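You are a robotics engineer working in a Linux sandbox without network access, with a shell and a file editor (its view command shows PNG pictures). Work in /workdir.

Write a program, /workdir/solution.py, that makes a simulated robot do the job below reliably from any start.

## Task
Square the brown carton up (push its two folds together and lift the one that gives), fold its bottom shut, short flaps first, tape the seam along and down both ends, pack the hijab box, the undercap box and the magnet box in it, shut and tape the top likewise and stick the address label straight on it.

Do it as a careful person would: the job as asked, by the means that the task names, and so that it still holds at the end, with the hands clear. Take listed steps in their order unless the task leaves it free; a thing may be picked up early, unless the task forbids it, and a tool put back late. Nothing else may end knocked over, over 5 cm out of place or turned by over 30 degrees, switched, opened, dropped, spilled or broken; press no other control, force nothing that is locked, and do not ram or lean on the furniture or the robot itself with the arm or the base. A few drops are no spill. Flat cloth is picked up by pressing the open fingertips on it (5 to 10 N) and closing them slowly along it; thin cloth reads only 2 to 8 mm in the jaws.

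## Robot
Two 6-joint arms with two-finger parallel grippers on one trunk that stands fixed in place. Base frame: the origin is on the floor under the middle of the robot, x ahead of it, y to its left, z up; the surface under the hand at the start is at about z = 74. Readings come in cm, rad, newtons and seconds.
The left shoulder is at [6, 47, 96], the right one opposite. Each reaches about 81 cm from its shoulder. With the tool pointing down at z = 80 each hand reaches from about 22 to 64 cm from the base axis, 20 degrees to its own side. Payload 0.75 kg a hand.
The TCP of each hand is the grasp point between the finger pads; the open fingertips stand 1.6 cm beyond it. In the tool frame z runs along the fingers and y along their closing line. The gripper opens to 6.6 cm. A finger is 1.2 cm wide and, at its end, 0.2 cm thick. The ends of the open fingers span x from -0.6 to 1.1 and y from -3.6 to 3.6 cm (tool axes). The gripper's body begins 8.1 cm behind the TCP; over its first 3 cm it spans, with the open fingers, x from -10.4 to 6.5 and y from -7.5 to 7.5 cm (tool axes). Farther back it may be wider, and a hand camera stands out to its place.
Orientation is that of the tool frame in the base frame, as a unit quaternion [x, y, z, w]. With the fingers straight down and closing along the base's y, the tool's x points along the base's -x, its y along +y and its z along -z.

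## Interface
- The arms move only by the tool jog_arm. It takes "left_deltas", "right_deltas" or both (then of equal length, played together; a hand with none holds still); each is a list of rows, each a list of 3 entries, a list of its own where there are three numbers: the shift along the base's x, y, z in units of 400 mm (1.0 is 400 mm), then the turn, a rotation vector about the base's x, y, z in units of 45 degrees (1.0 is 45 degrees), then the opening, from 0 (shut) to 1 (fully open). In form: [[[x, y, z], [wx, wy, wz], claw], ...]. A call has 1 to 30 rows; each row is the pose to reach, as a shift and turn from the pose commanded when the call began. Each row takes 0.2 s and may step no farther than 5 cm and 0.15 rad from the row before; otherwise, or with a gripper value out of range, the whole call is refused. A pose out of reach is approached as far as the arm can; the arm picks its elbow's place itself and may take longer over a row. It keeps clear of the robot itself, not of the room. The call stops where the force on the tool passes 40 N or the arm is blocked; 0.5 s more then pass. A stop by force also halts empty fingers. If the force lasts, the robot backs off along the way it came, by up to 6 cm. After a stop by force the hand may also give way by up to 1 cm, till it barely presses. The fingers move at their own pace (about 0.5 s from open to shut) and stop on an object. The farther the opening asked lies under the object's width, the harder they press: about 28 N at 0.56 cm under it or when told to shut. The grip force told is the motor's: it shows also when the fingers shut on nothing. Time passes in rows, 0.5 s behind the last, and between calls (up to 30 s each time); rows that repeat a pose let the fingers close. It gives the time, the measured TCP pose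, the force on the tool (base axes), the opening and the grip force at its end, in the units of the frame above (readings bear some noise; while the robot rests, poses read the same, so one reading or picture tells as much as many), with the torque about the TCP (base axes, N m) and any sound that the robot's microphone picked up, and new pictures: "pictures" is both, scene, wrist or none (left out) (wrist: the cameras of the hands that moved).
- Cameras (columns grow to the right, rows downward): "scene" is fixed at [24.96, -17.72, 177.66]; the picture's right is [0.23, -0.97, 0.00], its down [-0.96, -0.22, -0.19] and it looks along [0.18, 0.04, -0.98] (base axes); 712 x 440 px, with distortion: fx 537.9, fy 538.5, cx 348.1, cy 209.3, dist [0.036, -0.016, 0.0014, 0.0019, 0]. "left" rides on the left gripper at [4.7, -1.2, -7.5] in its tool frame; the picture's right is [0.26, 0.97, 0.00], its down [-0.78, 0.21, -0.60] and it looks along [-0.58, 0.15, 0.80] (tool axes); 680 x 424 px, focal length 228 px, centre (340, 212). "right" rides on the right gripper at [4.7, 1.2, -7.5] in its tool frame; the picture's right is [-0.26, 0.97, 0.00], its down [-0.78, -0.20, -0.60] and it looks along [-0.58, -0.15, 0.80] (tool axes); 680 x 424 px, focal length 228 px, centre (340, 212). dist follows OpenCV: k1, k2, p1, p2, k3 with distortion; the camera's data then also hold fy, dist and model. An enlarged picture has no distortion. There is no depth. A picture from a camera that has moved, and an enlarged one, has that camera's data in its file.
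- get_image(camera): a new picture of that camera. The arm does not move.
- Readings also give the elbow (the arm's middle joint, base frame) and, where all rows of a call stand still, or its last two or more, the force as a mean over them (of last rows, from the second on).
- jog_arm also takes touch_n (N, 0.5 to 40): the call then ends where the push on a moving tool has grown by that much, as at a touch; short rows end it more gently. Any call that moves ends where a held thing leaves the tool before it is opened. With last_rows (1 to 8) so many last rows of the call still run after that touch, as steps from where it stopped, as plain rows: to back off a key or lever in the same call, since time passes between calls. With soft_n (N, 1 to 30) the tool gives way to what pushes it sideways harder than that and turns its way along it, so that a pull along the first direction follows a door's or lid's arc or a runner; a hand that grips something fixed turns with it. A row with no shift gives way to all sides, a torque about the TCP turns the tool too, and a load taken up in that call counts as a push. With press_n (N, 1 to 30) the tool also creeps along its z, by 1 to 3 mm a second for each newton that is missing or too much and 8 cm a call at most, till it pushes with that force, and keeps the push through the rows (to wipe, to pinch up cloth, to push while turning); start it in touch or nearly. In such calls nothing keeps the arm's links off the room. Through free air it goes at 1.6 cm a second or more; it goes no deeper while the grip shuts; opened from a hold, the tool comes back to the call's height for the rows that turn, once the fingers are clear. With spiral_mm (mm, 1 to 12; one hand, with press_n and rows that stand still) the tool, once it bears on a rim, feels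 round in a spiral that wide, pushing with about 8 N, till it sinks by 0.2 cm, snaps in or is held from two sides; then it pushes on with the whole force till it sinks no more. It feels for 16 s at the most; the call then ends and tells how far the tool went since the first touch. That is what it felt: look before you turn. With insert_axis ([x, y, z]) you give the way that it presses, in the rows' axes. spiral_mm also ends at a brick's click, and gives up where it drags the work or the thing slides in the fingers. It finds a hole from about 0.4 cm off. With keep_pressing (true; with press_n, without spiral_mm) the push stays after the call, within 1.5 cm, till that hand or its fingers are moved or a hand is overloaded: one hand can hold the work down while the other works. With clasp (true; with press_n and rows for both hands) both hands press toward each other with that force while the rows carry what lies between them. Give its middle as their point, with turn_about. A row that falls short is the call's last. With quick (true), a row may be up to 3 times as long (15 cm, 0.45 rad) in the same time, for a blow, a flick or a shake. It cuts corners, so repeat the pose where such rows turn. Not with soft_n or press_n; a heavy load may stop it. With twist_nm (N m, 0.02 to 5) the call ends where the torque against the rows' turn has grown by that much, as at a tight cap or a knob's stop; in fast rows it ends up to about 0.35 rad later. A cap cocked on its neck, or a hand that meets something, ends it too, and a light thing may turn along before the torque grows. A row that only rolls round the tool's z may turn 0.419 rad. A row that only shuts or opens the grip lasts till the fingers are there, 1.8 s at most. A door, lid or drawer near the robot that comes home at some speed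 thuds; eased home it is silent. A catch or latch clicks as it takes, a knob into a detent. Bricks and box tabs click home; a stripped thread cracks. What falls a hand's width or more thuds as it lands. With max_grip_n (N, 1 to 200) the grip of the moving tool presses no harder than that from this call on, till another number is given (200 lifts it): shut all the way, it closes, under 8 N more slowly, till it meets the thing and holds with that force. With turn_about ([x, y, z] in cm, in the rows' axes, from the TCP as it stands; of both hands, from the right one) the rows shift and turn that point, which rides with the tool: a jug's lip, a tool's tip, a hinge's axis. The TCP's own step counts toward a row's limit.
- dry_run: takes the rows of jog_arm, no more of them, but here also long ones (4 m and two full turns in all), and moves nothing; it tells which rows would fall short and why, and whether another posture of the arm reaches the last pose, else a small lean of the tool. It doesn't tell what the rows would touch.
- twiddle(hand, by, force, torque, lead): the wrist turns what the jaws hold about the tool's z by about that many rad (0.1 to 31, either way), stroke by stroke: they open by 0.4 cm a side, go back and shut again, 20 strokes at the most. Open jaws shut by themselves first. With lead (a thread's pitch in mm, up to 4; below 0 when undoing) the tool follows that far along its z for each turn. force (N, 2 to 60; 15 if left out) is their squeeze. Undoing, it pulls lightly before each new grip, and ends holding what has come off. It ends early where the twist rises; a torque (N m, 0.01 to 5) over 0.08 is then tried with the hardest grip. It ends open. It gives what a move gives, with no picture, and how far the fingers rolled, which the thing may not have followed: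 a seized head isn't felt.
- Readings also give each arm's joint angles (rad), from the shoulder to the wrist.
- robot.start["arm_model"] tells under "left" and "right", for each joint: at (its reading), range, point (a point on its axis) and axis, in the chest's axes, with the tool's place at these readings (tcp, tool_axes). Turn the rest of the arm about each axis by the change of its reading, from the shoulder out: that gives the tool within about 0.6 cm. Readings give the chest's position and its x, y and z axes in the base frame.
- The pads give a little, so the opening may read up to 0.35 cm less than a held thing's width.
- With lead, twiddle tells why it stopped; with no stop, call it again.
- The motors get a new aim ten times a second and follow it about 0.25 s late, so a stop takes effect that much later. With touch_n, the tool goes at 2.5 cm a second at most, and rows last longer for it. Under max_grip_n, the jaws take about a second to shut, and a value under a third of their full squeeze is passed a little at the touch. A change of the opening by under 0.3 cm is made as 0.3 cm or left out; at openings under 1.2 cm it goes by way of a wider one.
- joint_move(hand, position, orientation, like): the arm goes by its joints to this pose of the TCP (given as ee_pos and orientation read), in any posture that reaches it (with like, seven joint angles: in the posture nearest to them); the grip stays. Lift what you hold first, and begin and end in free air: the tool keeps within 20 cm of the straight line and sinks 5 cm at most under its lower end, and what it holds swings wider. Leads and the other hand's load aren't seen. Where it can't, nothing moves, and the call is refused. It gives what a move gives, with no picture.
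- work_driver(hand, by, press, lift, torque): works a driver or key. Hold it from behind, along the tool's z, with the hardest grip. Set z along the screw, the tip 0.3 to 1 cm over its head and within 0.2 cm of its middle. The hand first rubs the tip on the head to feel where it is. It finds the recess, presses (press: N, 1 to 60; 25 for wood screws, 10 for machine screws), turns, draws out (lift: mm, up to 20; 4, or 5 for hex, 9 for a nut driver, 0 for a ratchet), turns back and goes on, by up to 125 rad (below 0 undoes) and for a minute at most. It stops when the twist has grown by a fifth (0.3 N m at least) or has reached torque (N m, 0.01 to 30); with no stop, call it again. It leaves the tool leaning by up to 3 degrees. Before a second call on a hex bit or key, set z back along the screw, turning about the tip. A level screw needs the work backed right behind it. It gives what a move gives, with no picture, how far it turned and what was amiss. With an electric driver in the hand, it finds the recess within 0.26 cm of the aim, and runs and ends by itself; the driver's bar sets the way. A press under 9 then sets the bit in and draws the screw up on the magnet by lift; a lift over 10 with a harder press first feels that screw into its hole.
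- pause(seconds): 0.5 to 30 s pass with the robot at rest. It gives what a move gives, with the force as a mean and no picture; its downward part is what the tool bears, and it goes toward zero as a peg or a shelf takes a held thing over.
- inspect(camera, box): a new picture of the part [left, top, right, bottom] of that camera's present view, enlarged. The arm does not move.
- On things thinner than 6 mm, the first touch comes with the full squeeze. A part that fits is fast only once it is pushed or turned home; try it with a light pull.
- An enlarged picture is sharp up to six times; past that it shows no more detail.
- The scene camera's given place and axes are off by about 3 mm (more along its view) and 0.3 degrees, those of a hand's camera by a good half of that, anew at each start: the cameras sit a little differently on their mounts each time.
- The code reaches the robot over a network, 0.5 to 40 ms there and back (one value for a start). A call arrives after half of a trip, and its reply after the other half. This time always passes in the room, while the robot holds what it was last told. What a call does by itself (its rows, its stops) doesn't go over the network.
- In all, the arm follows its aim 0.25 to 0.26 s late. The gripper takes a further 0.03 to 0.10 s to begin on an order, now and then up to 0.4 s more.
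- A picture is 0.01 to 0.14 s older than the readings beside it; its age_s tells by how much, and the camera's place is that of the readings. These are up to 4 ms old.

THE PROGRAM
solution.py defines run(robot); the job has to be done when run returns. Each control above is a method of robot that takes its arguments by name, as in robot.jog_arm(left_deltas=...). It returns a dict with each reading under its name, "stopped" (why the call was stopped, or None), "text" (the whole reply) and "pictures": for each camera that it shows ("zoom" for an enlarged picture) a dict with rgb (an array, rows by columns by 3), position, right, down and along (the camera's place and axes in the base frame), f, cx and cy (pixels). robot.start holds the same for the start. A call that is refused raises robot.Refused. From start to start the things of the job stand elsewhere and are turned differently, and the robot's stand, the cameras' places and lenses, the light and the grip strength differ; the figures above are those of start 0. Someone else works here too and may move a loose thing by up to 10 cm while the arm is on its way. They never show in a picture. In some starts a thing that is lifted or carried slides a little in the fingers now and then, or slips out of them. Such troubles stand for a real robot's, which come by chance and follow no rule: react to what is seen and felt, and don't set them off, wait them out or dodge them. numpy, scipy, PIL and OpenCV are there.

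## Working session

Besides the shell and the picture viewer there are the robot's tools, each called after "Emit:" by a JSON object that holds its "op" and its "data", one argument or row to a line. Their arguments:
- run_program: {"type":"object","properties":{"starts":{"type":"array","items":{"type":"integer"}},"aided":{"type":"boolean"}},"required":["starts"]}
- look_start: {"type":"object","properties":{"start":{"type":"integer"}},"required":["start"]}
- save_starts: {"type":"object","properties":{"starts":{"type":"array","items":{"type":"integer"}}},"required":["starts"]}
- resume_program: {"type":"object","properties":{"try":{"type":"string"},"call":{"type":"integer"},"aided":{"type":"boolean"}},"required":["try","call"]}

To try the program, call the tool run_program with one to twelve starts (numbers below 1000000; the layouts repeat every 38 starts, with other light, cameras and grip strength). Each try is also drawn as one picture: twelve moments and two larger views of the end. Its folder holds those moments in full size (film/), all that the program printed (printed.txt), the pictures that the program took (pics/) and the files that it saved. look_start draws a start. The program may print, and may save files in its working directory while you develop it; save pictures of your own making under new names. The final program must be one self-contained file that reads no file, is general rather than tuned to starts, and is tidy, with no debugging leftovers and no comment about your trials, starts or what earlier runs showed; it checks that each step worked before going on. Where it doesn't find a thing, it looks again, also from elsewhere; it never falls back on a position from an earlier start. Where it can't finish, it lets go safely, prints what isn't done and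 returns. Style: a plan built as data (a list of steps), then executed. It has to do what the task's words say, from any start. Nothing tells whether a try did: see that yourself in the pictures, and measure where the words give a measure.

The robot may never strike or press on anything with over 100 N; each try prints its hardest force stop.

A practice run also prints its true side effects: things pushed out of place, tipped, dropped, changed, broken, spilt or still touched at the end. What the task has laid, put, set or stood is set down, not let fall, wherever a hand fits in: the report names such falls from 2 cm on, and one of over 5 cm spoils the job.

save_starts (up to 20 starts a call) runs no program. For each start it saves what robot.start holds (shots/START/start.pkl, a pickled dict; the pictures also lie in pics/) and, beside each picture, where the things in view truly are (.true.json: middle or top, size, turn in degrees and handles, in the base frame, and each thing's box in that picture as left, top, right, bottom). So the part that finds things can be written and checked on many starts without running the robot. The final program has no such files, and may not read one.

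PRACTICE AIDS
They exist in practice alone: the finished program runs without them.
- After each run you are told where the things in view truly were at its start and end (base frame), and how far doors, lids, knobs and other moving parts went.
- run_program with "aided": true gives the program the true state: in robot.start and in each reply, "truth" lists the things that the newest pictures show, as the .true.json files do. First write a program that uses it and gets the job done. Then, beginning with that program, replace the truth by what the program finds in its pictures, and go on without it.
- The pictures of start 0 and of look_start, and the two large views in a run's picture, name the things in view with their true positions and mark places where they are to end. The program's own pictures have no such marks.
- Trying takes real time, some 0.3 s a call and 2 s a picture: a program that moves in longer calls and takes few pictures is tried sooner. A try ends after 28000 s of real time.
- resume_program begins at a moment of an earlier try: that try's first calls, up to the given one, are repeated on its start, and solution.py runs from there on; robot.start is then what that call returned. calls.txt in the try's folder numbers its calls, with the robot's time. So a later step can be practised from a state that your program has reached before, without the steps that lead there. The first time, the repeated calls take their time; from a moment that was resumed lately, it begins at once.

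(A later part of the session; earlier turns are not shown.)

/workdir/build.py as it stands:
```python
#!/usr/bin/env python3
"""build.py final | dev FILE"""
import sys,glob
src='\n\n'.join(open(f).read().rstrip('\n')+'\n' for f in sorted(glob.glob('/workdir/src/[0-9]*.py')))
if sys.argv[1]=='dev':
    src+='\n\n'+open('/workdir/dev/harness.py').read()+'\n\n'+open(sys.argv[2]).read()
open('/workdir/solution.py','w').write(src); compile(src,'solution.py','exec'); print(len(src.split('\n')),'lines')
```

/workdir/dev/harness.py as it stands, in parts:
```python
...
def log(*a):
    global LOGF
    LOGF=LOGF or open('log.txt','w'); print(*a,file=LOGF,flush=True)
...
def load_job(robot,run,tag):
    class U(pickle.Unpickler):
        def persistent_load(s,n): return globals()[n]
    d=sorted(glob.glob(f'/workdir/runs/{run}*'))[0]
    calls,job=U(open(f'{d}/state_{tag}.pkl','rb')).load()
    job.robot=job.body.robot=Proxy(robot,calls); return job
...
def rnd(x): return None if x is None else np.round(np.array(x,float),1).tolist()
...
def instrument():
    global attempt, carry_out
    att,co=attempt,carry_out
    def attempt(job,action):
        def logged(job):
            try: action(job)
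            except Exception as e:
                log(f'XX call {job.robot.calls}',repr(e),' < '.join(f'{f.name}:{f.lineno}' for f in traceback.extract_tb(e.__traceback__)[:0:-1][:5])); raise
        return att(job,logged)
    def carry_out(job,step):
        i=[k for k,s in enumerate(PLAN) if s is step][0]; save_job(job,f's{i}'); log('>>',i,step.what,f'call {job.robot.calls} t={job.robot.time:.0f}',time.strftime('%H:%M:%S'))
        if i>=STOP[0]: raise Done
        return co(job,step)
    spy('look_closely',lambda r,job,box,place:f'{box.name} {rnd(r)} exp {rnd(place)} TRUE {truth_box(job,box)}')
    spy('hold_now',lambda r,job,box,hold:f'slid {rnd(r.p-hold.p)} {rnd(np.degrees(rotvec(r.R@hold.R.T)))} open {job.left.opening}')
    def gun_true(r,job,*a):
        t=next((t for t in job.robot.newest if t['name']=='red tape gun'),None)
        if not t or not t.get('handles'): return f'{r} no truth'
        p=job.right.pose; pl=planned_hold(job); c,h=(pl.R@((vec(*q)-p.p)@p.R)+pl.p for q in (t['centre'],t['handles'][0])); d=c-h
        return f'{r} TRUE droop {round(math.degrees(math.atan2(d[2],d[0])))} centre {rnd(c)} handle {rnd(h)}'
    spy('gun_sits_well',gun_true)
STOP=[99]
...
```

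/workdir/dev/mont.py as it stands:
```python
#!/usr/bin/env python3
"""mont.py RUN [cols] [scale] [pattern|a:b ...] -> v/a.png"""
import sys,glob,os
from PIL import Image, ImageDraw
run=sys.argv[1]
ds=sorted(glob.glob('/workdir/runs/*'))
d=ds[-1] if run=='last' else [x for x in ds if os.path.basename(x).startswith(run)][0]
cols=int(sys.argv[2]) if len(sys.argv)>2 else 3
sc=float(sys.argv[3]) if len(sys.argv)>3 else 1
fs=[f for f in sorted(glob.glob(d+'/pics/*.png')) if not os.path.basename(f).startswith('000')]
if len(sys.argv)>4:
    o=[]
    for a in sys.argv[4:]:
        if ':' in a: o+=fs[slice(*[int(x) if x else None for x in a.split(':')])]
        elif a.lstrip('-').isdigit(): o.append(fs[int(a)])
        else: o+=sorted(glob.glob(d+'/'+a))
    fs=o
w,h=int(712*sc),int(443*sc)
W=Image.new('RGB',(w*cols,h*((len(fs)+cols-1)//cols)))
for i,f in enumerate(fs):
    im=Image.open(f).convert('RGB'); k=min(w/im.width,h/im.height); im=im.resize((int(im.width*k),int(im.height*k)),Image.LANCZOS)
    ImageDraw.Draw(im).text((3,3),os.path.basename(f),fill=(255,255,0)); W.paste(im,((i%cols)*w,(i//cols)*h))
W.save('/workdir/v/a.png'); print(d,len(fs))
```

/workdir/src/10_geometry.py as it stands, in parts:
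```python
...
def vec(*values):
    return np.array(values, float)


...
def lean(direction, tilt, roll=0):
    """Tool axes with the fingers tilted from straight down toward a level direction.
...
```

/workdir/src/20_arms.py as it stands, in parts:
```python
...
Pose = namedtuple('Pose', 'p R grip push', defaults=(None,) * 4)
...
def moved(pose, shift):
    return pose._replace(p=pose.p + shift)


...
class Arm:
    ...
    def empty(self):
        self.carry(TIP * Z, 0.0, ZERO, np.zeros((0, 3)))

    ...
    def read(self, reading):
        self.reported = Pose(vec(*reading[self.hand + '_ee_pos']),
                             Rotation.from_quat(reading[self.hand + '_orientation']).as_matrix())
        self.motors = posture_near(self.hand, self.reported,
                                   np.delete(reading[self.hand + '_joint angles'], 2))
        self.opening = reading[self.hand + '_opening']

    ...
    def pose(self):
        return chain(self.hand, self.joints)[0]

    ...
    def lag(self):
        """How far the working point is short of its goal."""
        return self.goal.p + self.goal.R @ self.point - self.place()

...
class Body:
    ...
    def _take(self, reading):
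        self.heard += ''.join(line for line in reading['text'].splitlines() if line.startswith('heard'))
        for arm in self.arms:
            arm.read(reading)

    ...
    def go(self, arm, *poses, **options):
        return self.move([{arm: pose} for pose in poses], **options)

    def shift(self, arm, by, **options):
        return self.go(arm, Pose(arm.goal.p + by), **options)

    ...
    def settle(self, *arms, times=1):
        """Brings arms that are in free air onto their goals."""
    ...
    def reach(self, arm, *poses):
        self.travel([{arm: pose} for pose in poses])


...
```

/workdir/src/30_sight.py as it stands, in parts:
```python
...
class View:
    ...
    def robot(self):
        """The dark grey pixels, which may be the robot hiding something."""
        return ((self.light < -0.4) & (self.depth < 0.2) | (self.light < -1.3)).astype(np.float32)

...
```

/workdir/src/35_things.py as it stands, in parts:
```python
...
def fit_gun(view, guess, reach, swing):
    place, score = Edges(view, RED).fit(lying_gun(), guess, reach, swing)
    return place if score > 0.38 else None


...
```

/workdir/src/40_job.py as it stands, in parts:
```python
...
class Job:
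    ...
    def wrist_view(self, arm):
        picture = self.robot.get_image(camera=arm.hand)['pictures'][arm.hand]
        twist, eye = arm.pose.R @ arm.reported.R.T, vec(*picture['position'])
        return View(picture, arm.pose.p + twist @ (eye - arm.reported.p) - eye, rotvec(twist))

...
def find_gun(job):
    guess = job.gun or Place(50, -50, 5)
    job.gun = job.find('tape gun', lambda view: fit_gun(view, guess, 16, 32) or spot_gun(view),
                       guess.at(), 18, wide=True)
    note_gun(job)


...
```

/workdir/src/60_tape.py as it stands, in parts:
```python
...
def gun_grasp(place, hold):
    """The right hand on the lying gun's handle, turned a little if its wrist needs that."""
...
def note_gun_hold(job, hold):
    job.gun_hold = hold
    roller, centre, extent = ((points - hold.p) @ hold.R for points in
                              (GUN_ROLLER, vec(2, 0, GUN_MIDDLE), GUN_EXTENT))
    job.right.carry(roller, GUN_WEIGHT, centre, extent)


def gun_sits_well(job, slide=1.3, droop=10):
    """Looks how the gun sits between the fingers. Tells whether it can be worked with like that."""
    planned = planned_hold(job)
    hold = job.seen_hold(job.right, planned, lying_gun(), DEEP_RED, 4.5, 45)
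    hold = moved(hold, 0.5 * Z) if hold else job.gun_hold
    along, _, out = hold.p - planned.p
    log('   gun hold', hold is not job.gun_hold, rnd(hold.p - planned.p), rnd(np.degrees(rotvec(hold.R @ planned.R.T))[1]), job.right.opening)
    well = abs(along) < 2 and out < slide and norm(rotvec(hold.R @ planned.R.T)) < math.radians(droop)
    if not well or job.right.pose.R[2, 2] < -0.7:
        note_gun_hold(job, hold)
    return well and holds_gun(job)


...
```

```bash
cd /workdir; ./sm 131; grep -h "gun_sits_well\|gun hold" runs/131*/log.txt | paste - - | sed -E 's/ +/ /g; s/gun hold//; s/gun_sits_well//; s/ [0-9.]+s$//; s/, / /g' | cut -c1-130
```

```text
131_start3: 82 lines; END ['tape the bottom'] 962.5 07:36:29
 [4 170] !! call 177 stopped in row 3 (right hand): the held thing left the tool 
 [6 202] XX call 304 Trouble(the tape gun does not come up) take_gun:1894 < tape_seam:2132
 [6 202] XX call 378 Trouble(the tape gun does not come up) take_gun:1894 < tape_seam:2132
 [6 202] XX call 478 Trouble(the tape gun does not come up) take_gun:1894 < tape_seam:2132
 [6 202] XX call 582 Trouble(the tape gun does not come up) take_gun:1894 < tape_seam:2132
131_start5: 74 lines; END ['square the carton up'] 586.0 07:33:31
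 [2 91] XX call 148 Trouble(the flat carton does not slide into place) slide_flat_carton:1536 < square_up:1609
 [2 91] XX call 205 Trouble(the flat carton does not slide into place) slide_flat_carton:1536 < square_up:1609
 [2 91] XX call 262 Trouble(the flat carton does not slide into place) slide_flat_carton:1536 < square_up:1609
 [2 91] XX call 319 Trouble(the flat carton does not slide into place) slide_flat_carton:1536 < square_up:1609
131_start6: 288 lines; END [] 1607.5 07:44:14
 [1 53] XX call 63 Trouble(the hijab box is no longer where it was) take_box:2318 < make_room:2409
 [4 233] !! call 240 stopped in row 3 (right hand): the held thing left the tool 
 [6 265] XX call 311 Trouble(the tape gun is caught on the carton) press:2021 < run_tape:2073 < tape_seam:2133
 [6 265] XX call 426 Trouble(the tape does not cover the seam and both ends) tape_seam:2136
 [14 659] !! call 668 stopped in row 4 (left hand): the held thing left the tool 
 [16 695] !! call 725 heard: snap, rip
 [16 695] !! call 747 heard: snap, rip, snap
 [18 779] XX call 798 Trouble(the label does not hang from the fingers) stick_label:2559 < label_carton:2587
131_start7: 84 lines; END ['tape the bottom'] 901.0 07:35:59
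 [4 179] !! call 186 stopped in row 4 (left hand): the held thing left the tool 
 [6 211] XX call 314 Trouble(the tape gun does not come up) take_gun:1894 < tape_seam:2132
 [6 211] XX call 406 Trouble(the tape gun does not come up) take_gun:1894 < tape_seam:2132
 [6 211] XX call 433 Trouble(the tape gun has slid in the fingers) run_tape:2058 < tape_seam:2133
 [6 211] XX call 523 Trouble(the tape gun has slid in the fingers) run_tape:2058 < tape_seam:2133
  True [0.1 0.0 0.1] -13.4 2.18	  False TRUE droop -13 centre [0.1 0.0 2.2] handle [-8.9 -2.1 4.2]
  True [0.1 0.0 0.1] -12.8 2.18	  False TRUE droop -13 centre [0.1 0.1 2.3] handle [-9.0 -2.1 4.3]
  True [-0.0 -0.0 -0.0] -13.8 2.18	  False TRUE droop -13 centre [0.3 0.1 2.3] handle [-8.7 -2.1 4.4]
  True [0.2 0.0 0.2] -13.3 2.18	  False TRUE droop -13 centre [-0.0 0.0 2.3] handle [-9.0 -2.2 4.3]
  True [-0.0 0.0 0.2] -13.1 2.18	  False TRUE droop -14 centre [0.1 0.1 2.1] handle [-8.9 -2.0 4.3]
  True [0.1 0.0 0.0] -13.6 2.18	  False TRUE droop -14 centre [0.1 0.1 2.3] handle [-9.0 -2.1 4.5]
  True [-0.1 -0.0 -0.0] -11.3 2.18	  False TRUE droop -11 centre [0.2 0.2 2.5] handle [-8.9 -1.9 4.3]
  True [0.0 0.0 0.1] -12.8 2.18	  False TRUE droop -12 centre [0.2 0.2 2.3] handle [-8.9 -1.9 4.3]
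  True [-0.1 -0.0 -0.1] -12.9 2.18	  False TRUE droop -12 centre [0.3 0.3 2.5] handle [-8.7 -1.9 4.4]
  True [-0.0 -0.0 -0.1] -11.3 2.18	  False TRUE droop -11 centre [0.3 0.4 2.5] handle [-8.8 -1.8 4.2]
  True [0.1 -0.0 -0.1] -13.6 2.18	  False TRUE droop -13 centre [0.2 0.4 2.4] handle [-8.8 -1.9 4.4]
  True [0.0 -0.0 -0.1] -14.1 2.18	  False TRUE droop -13 centre [0.3 0.4 2.3] handle [-8.8 -1.8 4.4]
  True [0.1 0.0 0.0] -14.6 2.18	  False TRUE droop -13 centre [0.3 0.4 2.2] handle [-8.8 -1.8 4.3]
  True [0.1 -0.0 -0.1] -14.1 2.18	  False TRUE droop -13 centre [0.3 0.5 2.2] handle [-8.7 -1.7 4.3]
  True [0.2 -0.0 -0.1] -14.5 2.18	  False TRUE droop -13 centre [0.2 0.5 2.3] handle [-8.8 -1.7 4.4]
  True [0.1 -0.0 -0.0] -14.2 2.18	  False TRUE droop -12 centre [0.3 0.5 2.3] handle [-8.7 -1.7 4.3]
  True [-0.0 -0.0 -0.0] -13.4 2.18	  False TRUE droop -12 centre [0.5 0.5 2.2] handle [-8.6 -1.6 4.2]
  True [0.1 -0.0 -0.0] -13.4 2.18	  False TRUE droop -12 centre [0.3 0.5 2.2] handle [-8.8 -1.6 4.1]
  True [-0.6 0.0 0.1] -4.9 2.18	  True TRUE droop -4 centre [0.3 0.3 2.7] handle [-8.9 -1.6 3.3]
  False [-0.6 0.0 0.1] -4.9 2.18	  True TRUE droop -3 centre [0.8 -0.3 2.4] handle [-8.5 -2.3 3.0]
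  True [-0.6 0.0 0.2] 1.2 2.18	  True TRUE droop 3 centre [0.2 0.4 3.0] handle [-9.1 -1.5 2.5]
  True [-0.5 0.0 0.2] -4.2 2.18	  True TRUE droop -3 centre [0.3 0.3 2.7] handle [-9.0 -1.6 3.1]
  False [-0.5 0.0 0.2] -4.2 2.18	  True TRUE droop -8 centre [0.8 -0.4 2.1] handle [-8.5 -2.3 3.4]
  True [-0.8 0.0 0.1] -13.6 2.18	  False TRUE droop -13 centre [0.6 0.4 1.9] handle [-8.5 -1.6 4.1]
  True [-0.6 0.0 0.1] -5.1 2.18	  True TRUE droop -3 centre [0.4 0.3 2.6] handle [-9.0 -1.6 3.2]
  False [-0.6 0.0 0.1] -5.1 2.18	  True TRUE droop -3 centre [0.8 -0.3 2.3] handle [-8.5 -2.2 2.8]
  True [-0.8 0.0 0.2] -11.3 2.18	  False TRUE droop -11 centre [0.5 0.4 2.0] handle [-8.7 -1.5 3.9]
  True [-0.6 -0.0 -0.0] -5.5 2.18	  True TRUE droop -4 centre [0.4 0.3 2.7] handle [-8.9 -1.6 3.3]
  False [-0.6 -0.0 -0.0] -5.5 2.18	  True TRUE droop -4 centre [0.8 -0.4 2.3] handle [-8.5 -2.3 3.0]
  True [-0.6 0.0 0.0] 0.7 2.18	  True TRUE droop 2 centre [0.4 0.4 3.0] handle [-8.9 -1.5 2.7]
  True [-0.0 0.0 0.4] -12.5 2.19	  False TRUE droop -12 centre [0.7 0.2 2.2] handle [-8.3 -2.0 4.2]
  True [0.1 0.0 0.3] -13.3 2.19	  False TRUE droop -12 centre [0.6 0.2 2.3] handle [-8.4 -2.0 4.3]
  True [-0.0 0.0 0.4] -11.7 2.19	  False TRUE droop -13 centre [0.6 0.1 2.2] handle [-8.3 -2.0 4.3]
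  True [-0.1 0.0 0.5] -11.1 2.19	  False TRUE droop -12 centre [0.7 0.1 2.2] handle [-8.3 -2.0 4.2]
  True [-0.1 0.0 0.4] -10.1 2.19	  False TRUE droop -13 centre [0.7 0.1 2.4] handle [-8.4 -2.1 4.5]
  True [0.2 0.0 0.4] -12.1 2.19	  False TRUE droop -13 centre [0.5 0.1 2.2] handle [-8.6 -2.1 4.2]
  True [0.1 0.0 0.5] -10.8 2.19	  False TRUE droop -13 centre [0.5 0.0 2.2] handle [-8.5 -2.0 4.2]
  True [0.2 0.0 0.5] -10.2 2.19	  False TRUE droop -12 centre [0.4 -0.0 2.3] handle [-8.6 -2.1 4.2]
  True [-0.1 0.0 0.3] -10.9 2.19	  False TRUE droop -14 centre [0.7 0.0 2.3] handle [-8.2 -2.1 4.5]
  True [-0.1 0.0 0.4] -10.9 2.19	  False TRUE droop -14 centre [0.7 -0.0 2.3] handle [-8.4 -2.2 4.5]
  True [0.0 0.0 0.4] -8.8 2.19	  True TRUE droop -13 centre [0.5 -0.1 2.4] handle [-8.5 -2.2 4.5]
  True [3.3 0.0 0.8] 46.4 2.19	  False TRUE droop -50 centre [0.0 0.3 -0.1] handle [-6.0 -1.7 7.0]
  True [-0.4 -0.0 -0.0] -47.3 2.19	  False TRUE droop -50 centre [0.3 0.1 0.2] handle [-5.6 -1.9 7.2]
  True [0.2 0.0 0.4] -11.9 2.19	  False TRUE droop -12 centre [0.5 0.2 2.2] handle [-8.5 -1.9 4.2]
  True [0.1 0.0 0.6] -10.8 2.19	  False TRUE droop -13 centre [0.5 0.2 2.1] handle [-8.5 -2.0 4.2]
  True [-0.0 0.0 0.6] -9.8 2.19	  True TRUE droop -12 centre [0.6 0.2 2.2] handle [-8.4 -2.0 4.1]
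  True [-0.6 0.0 0.3] -47.0 2.19	  False TRUE droop -51 centre [-0.1 0.2 -0.5] handle [-6.0 -1.7 6.8]
  True [-0.6 0.0 0.2] -47.3 2.19	  False TRUE droop -51 centre [0.3 0.1 -0.2] handle [-5.5 -1.9 7.0]
```

```bash
cd /workdir; grep "gun hold" runs/122*/log.txt runs/116*/log.txt | sed -E 's/runs\/|\/log.txt|gun hold|start//g; s/ +/ /g; s/, / /g' | awk -F: '{a[$1]=a[$1] " |" $2} END{for(k in a) print k, a[k]}' | sed 's/True/T/g; s/False/F/g; s/0\.0/0/g' | cut -c1-330
cat > dev/r6.py <<'E'
def run(robot):
    job=load_job(robot,'131_start3','s6'); body,arm=job.body,job.right
    def truth():
        job.wrist_view(arm); return next(t for t in job.robot.newest if t['name']=='red tape gun')
    find_gun(job); first=True
    for along,up,tilt in ((-3.4,2.6,7),(-3.4,2.6,15),(-3.4,2.6,25),(-2.6,2.6,25),(-3.4,2.0,7),(-3.4,2.0,15),(-2.8,2.0,15),(-3.4,3.4,7),(-2.8,3.4,7),(-2.8,3.4,0),(-4.2,2.0,0),(-2.8,2.6,7)):
        hold=Pose(vec(along,-1.8,up),lean(X,tilt,180)); grasp=gun_grasp(job.gun,hold)
        if first: body.reach(arm,moved(grasp,14*Z)._replace(grip=0.9),grasp); first=False
        body.go(arm,moved(grasp,7*Z)._replace(grip=0.9)); body.settle(arm)
        job.gun=fit_gun(job.wrist_view(arm),job.gun,3,8) or job.gun; grasp=gun_grasp(job.gun,hold)
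        body.go(arm,moved(grasp,4*Z)); body.go(arm,grasp,speed=1.5); body.settle(arm); lag=arm.lag()
        r=job.robot.jog_arm(right_deltas=[[[0,0,0],[0,0,0],0]]*7,max_grip_n=200); arm.goal=arm.goal._replace(grip=0); arm.told=arm.told._replace(grip=0); body._take(r)
        note_gun_hold(job,hold); body.shift(arm,4*Z,speed=1,hold=3,may_stop=True)
        t=truth(); p=arm.pose; c,h=(hold.R@((vec(*q)-p.p)@p.R)+hold.p for q in (t['centre'],t['handles'][0])); d=c-h
        log(along,up,tilt,'lag',rnd(lag),'open',arm.opening,r['right_gripper_force'],'droop',round(math.degrees(math.atan2(d[2],d[0]))),rnd(c),rnd(h))
        arm.point=arm.centre; body.go(arm,grasp,speed=0.7,may_stop=True); arm.empty(); body.go(arm,Pose(grip=0.9),hold=3); body.go(arm,moved(arm.goal,-7*arm.goal.R[:,2]))
E
python build.py dev dev/r6.py
```

```text
116_4  | T [-0 -0 -0.3] [0 -2.7 0] 2.18 | F [-0 -0 -0.3] [0 -2.7 0] 2.18 | T [-0.2 -0 -0.4] [-0 -4.1 0] 2.18 | T [0.2 -0 -0.1] [0 -1.7 0] 2.18 | F [0.2 -0 -0.1] [0 -1.7 0] 2.18 | T [-0.4 -0 -0.2] [0 -6.1 0] 2.18 | T [0.2 -0 -0.1] [-0 -1.3 0] 2.18 | F [0.2 -0 -0.1] [-0 -1.3 0] 2.18 | T [0.2 -0 -0.2] [-0 -0 0] 2.18 | T [0.3 -0 -0.
122_1  | T [0.2 0 0] -3.4 2.16 | F [0.2 0 0] -3.4 2.16 | F [0.2 0 0] -3.4 2.2
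122_2  | T [0.2 0 0.7] 0.9 2.18 | T [0 0 0.7] 4.5 2.18 | T [-0.5 0 0.6] -5.1 2.18 | T [0.2 0 0.7] 0.9 2.18 | T [0.1 0 0.8] 4.1 2.18 | T [-0.2 0 0.7] -5.1 2.18
122_3  | F [0 0 0] 0 0 | T [0.2 0 0.1] -6.4 2.18 | T [-0.2 0 0.3] -13.5 2.18 | T [0.1 -0 -0] -23.5 2.18
122_4  | T [0.1 -0 -0.1] -1.2 2.18 | F [0.1 -0 -0.1] -1.2 2.18 | T [0.1 -0 -0.3] -8.7 2.18 | T [0.1 -0 -0.2] -8.6 2.18 | F [0.1 -0 -0.2] -8.6 2.18 | T [0 -0 -0.4] -7.1 2.18
116_1  | T [0.3 0 0.1] [0 -6.0 0] 2.16 | T [-0.2 0 1.0] [-0 1.8 -0] 2.16 | T [-0 -0 -0] [0 -16.6 0] 2.16 | T [-0 -0 -0.1] [0 -4.6 0] 2.16 | T [-0.5 0 0.7] [-0 4.4 -0] 2.16 | T [-0.2 -0 -0.2] [0 -19.5 0] 2.16 | T [0.2 0 0.1] [0 -2.7 0] 2.16 | T [-0.2 0 0.9] [-0 4.4 -0] 2.16 | T [-0.1 0 0.1] [0 -16.6 0] 2.16 | T [0 -0 -0.1] [0 -3.
116_2  | T [0.1 0 0.4] [0 -0.6 0] 2.18 | T [0.1 0 0.4] [0 -0.9 0] 2.18 | T [0.1 0 0.6] [-0 1.4 -0] 2.18 | T [0.1 0 0.6] [0 0.2 -0] 2.18 | T [-0.3 0 0.6] [0 -0.9 0] 2.18 | T [-0.4 0 0.7] [-0 1.9 -0] 2.18 | T [-0.5 0 0.5] [0 -9.0 0] 2.21
116_3  | T [-0 0 0.1] [0 -6.3 0] 2.18 | T [-0.3 0 0.4] [-0 -1.3 0] 2.18
2873 lines
```

Emit:
{"op": "resume_program", "data": {
  "try": "131_start3",
  "call": 202,
  "aided": true
}}

```text
start 3: the program crashed; ended at 451 s after 44 calls; force stops 1, the hardest at 42 N; side effects: none; picture: runs/132_start3/film.png
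truly, at the start (base frame, cm): brown carton middle [44.0, -15.5, 74.2], turned -90.0 degrees; hijab box middle [32.8, 5.4, 75.9], turned -3.0 degrees; brown carton inside top [39.5, -15.5, 81.8], turned -90.0 degrees; undercap box middle [52.5, 1.5, 75.7], turned -29.0 degrees; magnet box middle [30.3, 22.7, 75.3], turned 153.0 degrees; address label middle [56.0, 14.0, 81.5], turned -90.0 degrees; brown carton left bottom flap middle [35.5, -12.0, 74.8], turned to 0.0 degrees (shut 90.0, open 0.0); brown carton front bottom flap middle [35.1, -15.5, 74.2], turned to 0.0 degrees (shut 90.0, open 0.0); brown carton left wall middle [44.0, -12.0, 74.8], turned to 2.0 degrees (shut 90.0, open 0.0); brown carton back bottom flap middle [35.1, -30.5, 75.1], turned to 0.0 degrees (shut 90.0, open 0.0); rung bracket middle [32.5, 30.5, 76.1], turned -94.0 degrees; rung bracket middle [38.3, 30.5, 76.1], turned -90.0 degrees; brown carton back wall middle [44.0, -30.5, 75.1], turned to 178.0 degrees (shut 90.0, open 0.0); rung bracket middle [44.1, 30.5, 76.1], turned -86.0 degrees; label feeder middle [58.6, 14.0, 77.7], turned -90.0 degrees; brown carton left top flap middle [52.5, -12.0, 74.8], turned to 0.0 degrees (shut 90.0, open 0.0)
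truly, at the end (base frame, cm): brown carton middle [30.6, -9.7, 86.6], turned -53.0 degrees; hijab box middle [45.6, 24.2, 75.9], turned 12.0 degrees; brown carton inside top [36.7, -5.2, 91.1], turned -53.0 degrees; undercap box middle [32.2, 23.1, 75.7], turned 177.0 degrees; magnet box middle [57.5, 25.1, 75.3], turned 86.0 degrees; address label middle [56.0, 14.0, 81.5], turned -90.0 degrees; red tape gun middle [49.4, -57.0, 76.9], turned 8.0 degrees; ring cap middle [63.5, -77.5, 74.7], turned 90.0 degrees; ring cap middle [63.5, -83.0, 74.7], turned 90.0 degrees; rung bracket middle [32.5, 30.5, 76.1], turned -94.0 degrees; rung bracket middle [38.3, 30.5, 76.1], turned -90.0 degrees; ring cap middle [69.5, -83.0, 74.7], turned 90.0 degrees; ring cap middle [63.5, -88.5, 74.7], turned 90.0 degrees; rung bracket middle [44.1, 30.5, 76.1], turned -86.0 degrees; rung middle [46.5, 35.7, 75.9], turned 0.0 degrees; rung middle [46.5, 40.5, 75.9], turned 0.0 degrees
truly, parts that move: brown carton left bottom flap turns from 90 (shut) to 0 (open) degrees: 0 at the start, 0 to 154.7 on the way, 91.7 at the end; brown carton front bottom flap turns from 90 (shut) to 0 (open) degrees: 0 at the start, -1.5 to 90.6 on the way, 53.4 at the end; brown carton left wall turns from 90 (shut) to 0 (open) degrees: 2 at the start, 2 to 135 on the way, 89.7 at the end; brown carton back bottom flap turns from 90 (shut) to 0 (open) degrees: 0 at the start, -1.5 to 90.6 on the way, 53.2 at the end; brown carton back wall turns from 90 (shut) to 0 (open) degrees: 178 at the start, 45 to 178 on the way, 90.3 at the end; brown carton left top flap turns from 90 (shut) to 0 (open) degrees: 0 at the start, 0 to 0 on the way, -0 at the end; brown carton back top flap turns from 90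 (shut) to 0 (open) degrees: 0 at the start, 0 to 3.4 on the way, 1.7 at the end; brown carton front top flap turns from 90 (shut) to 0 (open) degrees: 0 at the start, -1.7 to 1.4 on the way, 0.1 at the end
Traceback (most recent call last):
  File "solution.py", line 2867, in run
    body.go(arm,moved(grasp,4*Z)); body.go(arm,grasp,speed=1.5); body.settle(arm); lag=arm.lag()
                                   ~~~~~~~^^^^^^^^^^^^^^^^^^^^^
  File "solution.py", line 449, in go
    return self.move([{arm: pose} for pose in poses], **options)
           ~~~~~~~~~^^^^^^^^^^^^^^^^^^^^^^^^^^^^^^^^^^^^^^^^^^^^
  File "solution.py", line 444, in move
    raise Trouble(f'the arm stopped ({why})')
<run_path>.Trouble: the arm stopped (stopped in row 3 (right hand): the force on the tool passed its limit at 42 N (the readings are from after the stop); the commanded pose is now the measured one)
```

```bash
cd /workdir; ./lg 132
```

```text
/workdir/runs/132_start3
-3.4 2.6 7 lag [0.1 -0.1 0.1] open 2.18 30.2 droop -13 [0.5 -0 2.3] [-8.5 -2.2 4.4]
-3.4 2.6 15 lag [-0.1 -0.2 -0] open 2.18 30.1 droop -6 [0.2 -0 2.6] [-9.1 -2.2 3.6]
-3.4 2.6 25 lag [-0.2 0.1 -0.2] open 2.18 29.9 droop -4 [-0 -0 2.6] [-9.3 -2.2 3.3]
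   !! call 246 stopped in row 3 (right hand): the force on the tool passed its limit at 42 N 
```

```bash
cd /workdir; python - <<'E'
s=open('dev/r6.py').read()
s=s.replace("((-3.4,2.6,7),(-3.4,2.6,15),(-3.4,2.6,25),(-2.6,2.6,25),(-3.4,2.0,7),(-3.4,2.0,15),(-2.8,2.0,15),(-3.4,3.4,7),(-2.8,3.4,7),(-2.8,3.4,0),(-4.2,2.0,0),(-2.8,2.6,7))",
"((-3.4,2.0,7),(-3.4,2.0,0),(-3.4,2.0,15),(-3.4,3.3,7),(-3.4,3.3,0),(-3.4,3.9,7),(-3.0,3.3,7),(-4.0,2.0,0),(-3.0,2.6,7),(-3.0,2.0,7),(-3.4,2.6,-12),(-2.6,2.6,0),(-2.2,2.6,0))")
s=s.replace("body.go(arm,grasp,speed=1.5); body.settle(arm); lag=arm.lag()","body.go(arm,grasp,speed=1,may_stop=True); lag=grasp.p-arm.pose.p\n        if lag[2]<-0.7: log(along,up,tilt,'blocked',rnd(lag)); body.shift(arm,6*Z); continue\n        body.settle(arm)")
open('dev/r6.py','w').write(s)
E
python build.py dev dev/r6.py
```

```text
2875 lines
```

Emit:
{"op": "resume_program", "data": {
  "try": "131_start3",
  "call": 202,
  "aided": true
}}

```text
start 3: the program ran to its end; ended at 574 s after 153 calls; force stops 1, the hardest at 40 N; side effects: none; picture: runs/133_start3/film.png
truly, at the start (base frame, cm): brown carton middle [44.0, -15.5, 74.2], turned -90.0 degrees; hijab box middle [32.8, 5.4, 75.9], turned -3.0 degrees; brown carton inside top [39.5, -15.5, 81.8], turned -90.0 degrees; undercap box middle [52.5, 1.5, 75.7], turned -29.0 degrees; magnet box middle [30.3, 22.7, 75.3], turned 153.0 degrees; address label middle [56.0, 14.0, 81.5], turned -90.0 degrees; brown carton left bottom flap middle [35.5, -12.0, 74.8], turned to 0.0 degrees (shut 90.0, open 0.0); brown carton front bottom flap middle [35.1, -15.5, 74.2], turned to 0.0 degrees (shut 90.0, open 0.0); brown carton left wall middle [44.0, -12.0, 74.8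], turned to 2.0 degrees (shut 90.0, open 0.0); brown carton back bottom flap middle [35.1, -30.5, 75.1], turned to 0.0 degrees (shut 90.0, open 0.0); rung bracket middle [32.5, 30.5, 76.1], turned -94.0 degrees; rung bracket middle [38.3, 30.5, 76.1], turned -90.0 degrees; brown carton back wall middle [44.0, -30.5, 75.1], turned to 178.0 degrees (shut 90.0, open 0.0); rung bracket middle [44.1, 30.5, 76.1], turned -86.0 degrees; label feeder middle [58.6, 14.0, 77.7], turned -90.0 degrees; brown carton left top flap middle [52.5, -12.0, 74.8], turned to 0.0 degrees (shut 90.0, open 0.0)
truly, at the end (base frame, cm): brown carton middle [30.6, -9.7, 86.6], turned -53.0 degrees; hijab box middle [45.6, 24.2, 75.9], turned 12.0 degrees; brown carton inside top [36.7, -5.2, 91.1], turned -53.0 degrees; undercap box middle [32.2, 23.1, 75.7], turned 177.0 degrees; magnet box middle [57.5, 25.1, 75.3], turned 86.0 degrees; address label middle [56.0, 14.0, 81.5], turned -90.0 degrees; red tape gun middle [55.3, -59.7, 76.9], turned 22.0 degrees; ring cap middle [63.5, -77.5, 74.7], turned 90.0 degrees; ring cap middle [63.5, -83.0, 74.7], turned 90.0 degrees; ring cap middle [69.5, -83.0, 74.7], turned 90.0 degrees; ring cap middle [69.5, -88.5, 74.7], turned 90.0 degrees; rung bracket middle [32.5, 30.5, 76.1], turned -94.0 degrees; rung bracket middle [38.3, 30.5, 76.1], turned -90.0 degrees; hanger hook middle [80.8, -79.1, 74.6], turned -98.0 degrees; rung bracket middle [44.1, 30.5, 76.1], turned -86.0 degrees; rung middle [46.5, 35.7, 75.9], turned 0.0 degrees
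truly, parts that move: brown carton left bottom flap turns from 90 (shut) to 0 (open) degrees: 0 at the start, 0 to 0 on the way, 0 at the end; brown carton front bottom flap turns from 90 (shut) to 0 (open) degrees: 0 at the start, 0 to 53.4 on the way, 53.4 at the end; brown carton left wall turns from 90 (shut) to 0 (open) degrees: 2 at the start, 2 to 89.7 on the way, 89.7 at the end; brown carton back bottom flap turns from 90 (shut) to 0 (open) degrees: 0 at the start, 0 to 0 on the way, 0 at the end; brown carton back wall turns from 90 (shut) to 0 (open) degrees: 178 at the start, 178 to 178 on the way, 178 at the end; brown carton left top flap turns from 90 (shut) to 0 (open) degrees: 0 at the start, 0 to 0 on the way, 0 at the end; brown carton right bottom flap turns from 90 (shut) to 0 (open) degrees: 94.1 at the start, 94.1 to 94.1 on the way, 94.1 at the end; brown carton right wall turns from 90 (shut) to 0 (open) degrees: 89.7 at the start, 89.7 to 89.7 on the way, 89.7 at the end
```

```bash
cd /workdir; ./lg 133; ls runs/133*/pics | grep right.png | sed -n '1,4p'; python dev/mont.py 133 2 0.8 'pics/00[0-9]_right.png'
```

```text
/workdir/runs/133_start3
-3.4 2 7 lag [0.1 0.1 -0.3] open 2.18 29.8 droop -6 [0.6 -0 2.2] [-8.6 -2.2 3.3]
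-3.4 2 0 lag [-0.2 0.2 -0.4] open 2.18 30.2 droop -7 [0.4 0 2.3] [-8.8 -2.2 3.3]
-3.4 2 15 lag [0.1 -0.1 -0.3] open 2.18 29.9 droop -4 [0.6 0.1 2.4] [-8.6 -2.1 3]
-3.4 3.3 7 lag [-0.2 -0 -0.2] open 2.17 30 droop 0 [0 0 3.1] [-9.3 -2.1 3.1]
-3.4 3.3 0 lag [-0.1 0.2 -0.1] open 2.18 30 droop -12 [0.2 0.1 2.3] [-8.8 -2.2 4.3]
-3.4 3.9 7 lag [-0 -0.3 -0.3] open 2.17 29.6 droop -4 [0.2 0 2.9] [-9 -2.2 3.6]
-3 3.3 7 lag [-0.2 0.4 -0.2] open 2.18 30 droop -1 [-0 -0 3] [-9.3 -2.1 3.2]
-4 2 0 lag [-0.1 0.1 -0.2] open 2.18 30.2 droop -9 [0.4 0 2] [-8.8 -2.1 3.4]
-3 2.6 7 lag [0.1 0.2 -0.5] open 2.2 29.8 droop -7 [0.4 -0 2.7] [-8.8 -2.1 3.9]
-3 2 7 lag [-0.1 -0 -0.3] open 2.18 30.1 droop -1 [0.1 0 2.6] [-9.1 -2.2 2.7]
-3.4 2.6 -12 lag [-0.2 0.2 -0.4] open 2.18 30 droop -12 [0.9 0.3 2.2] [-8 -2 4.1]
-2.6 2.6 0 lag [-0 0 -0.5] open 2.18 29.7 droop -9 [0.9 0.1 2.7] [-8.2 -2.1 4.1]
   !! call 354 stopped in row 4 (right hand): F40 
-2.2 2.6 0 blocked [-1 0.1 -3.7]
246_right.png
252_right.png
258_right.png
265_right.pngTraceback (most recent call last):
    fh = fp.fileno()
         ^^^^^^^^^
AttributeError: '_idat' object has no attribute 'fileno'

During handling of the above exception, another exception occurred:

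Traceback (most recent call last):
  File "/workdir/dev/mont.py", line 23, in <module>
    W.save('/workdir/v/a.png'); print(d,len(fs))
    ~~~~~~^^^^^^^^^^^^^^^^^^^^
ValueError: cannot write empty image
```

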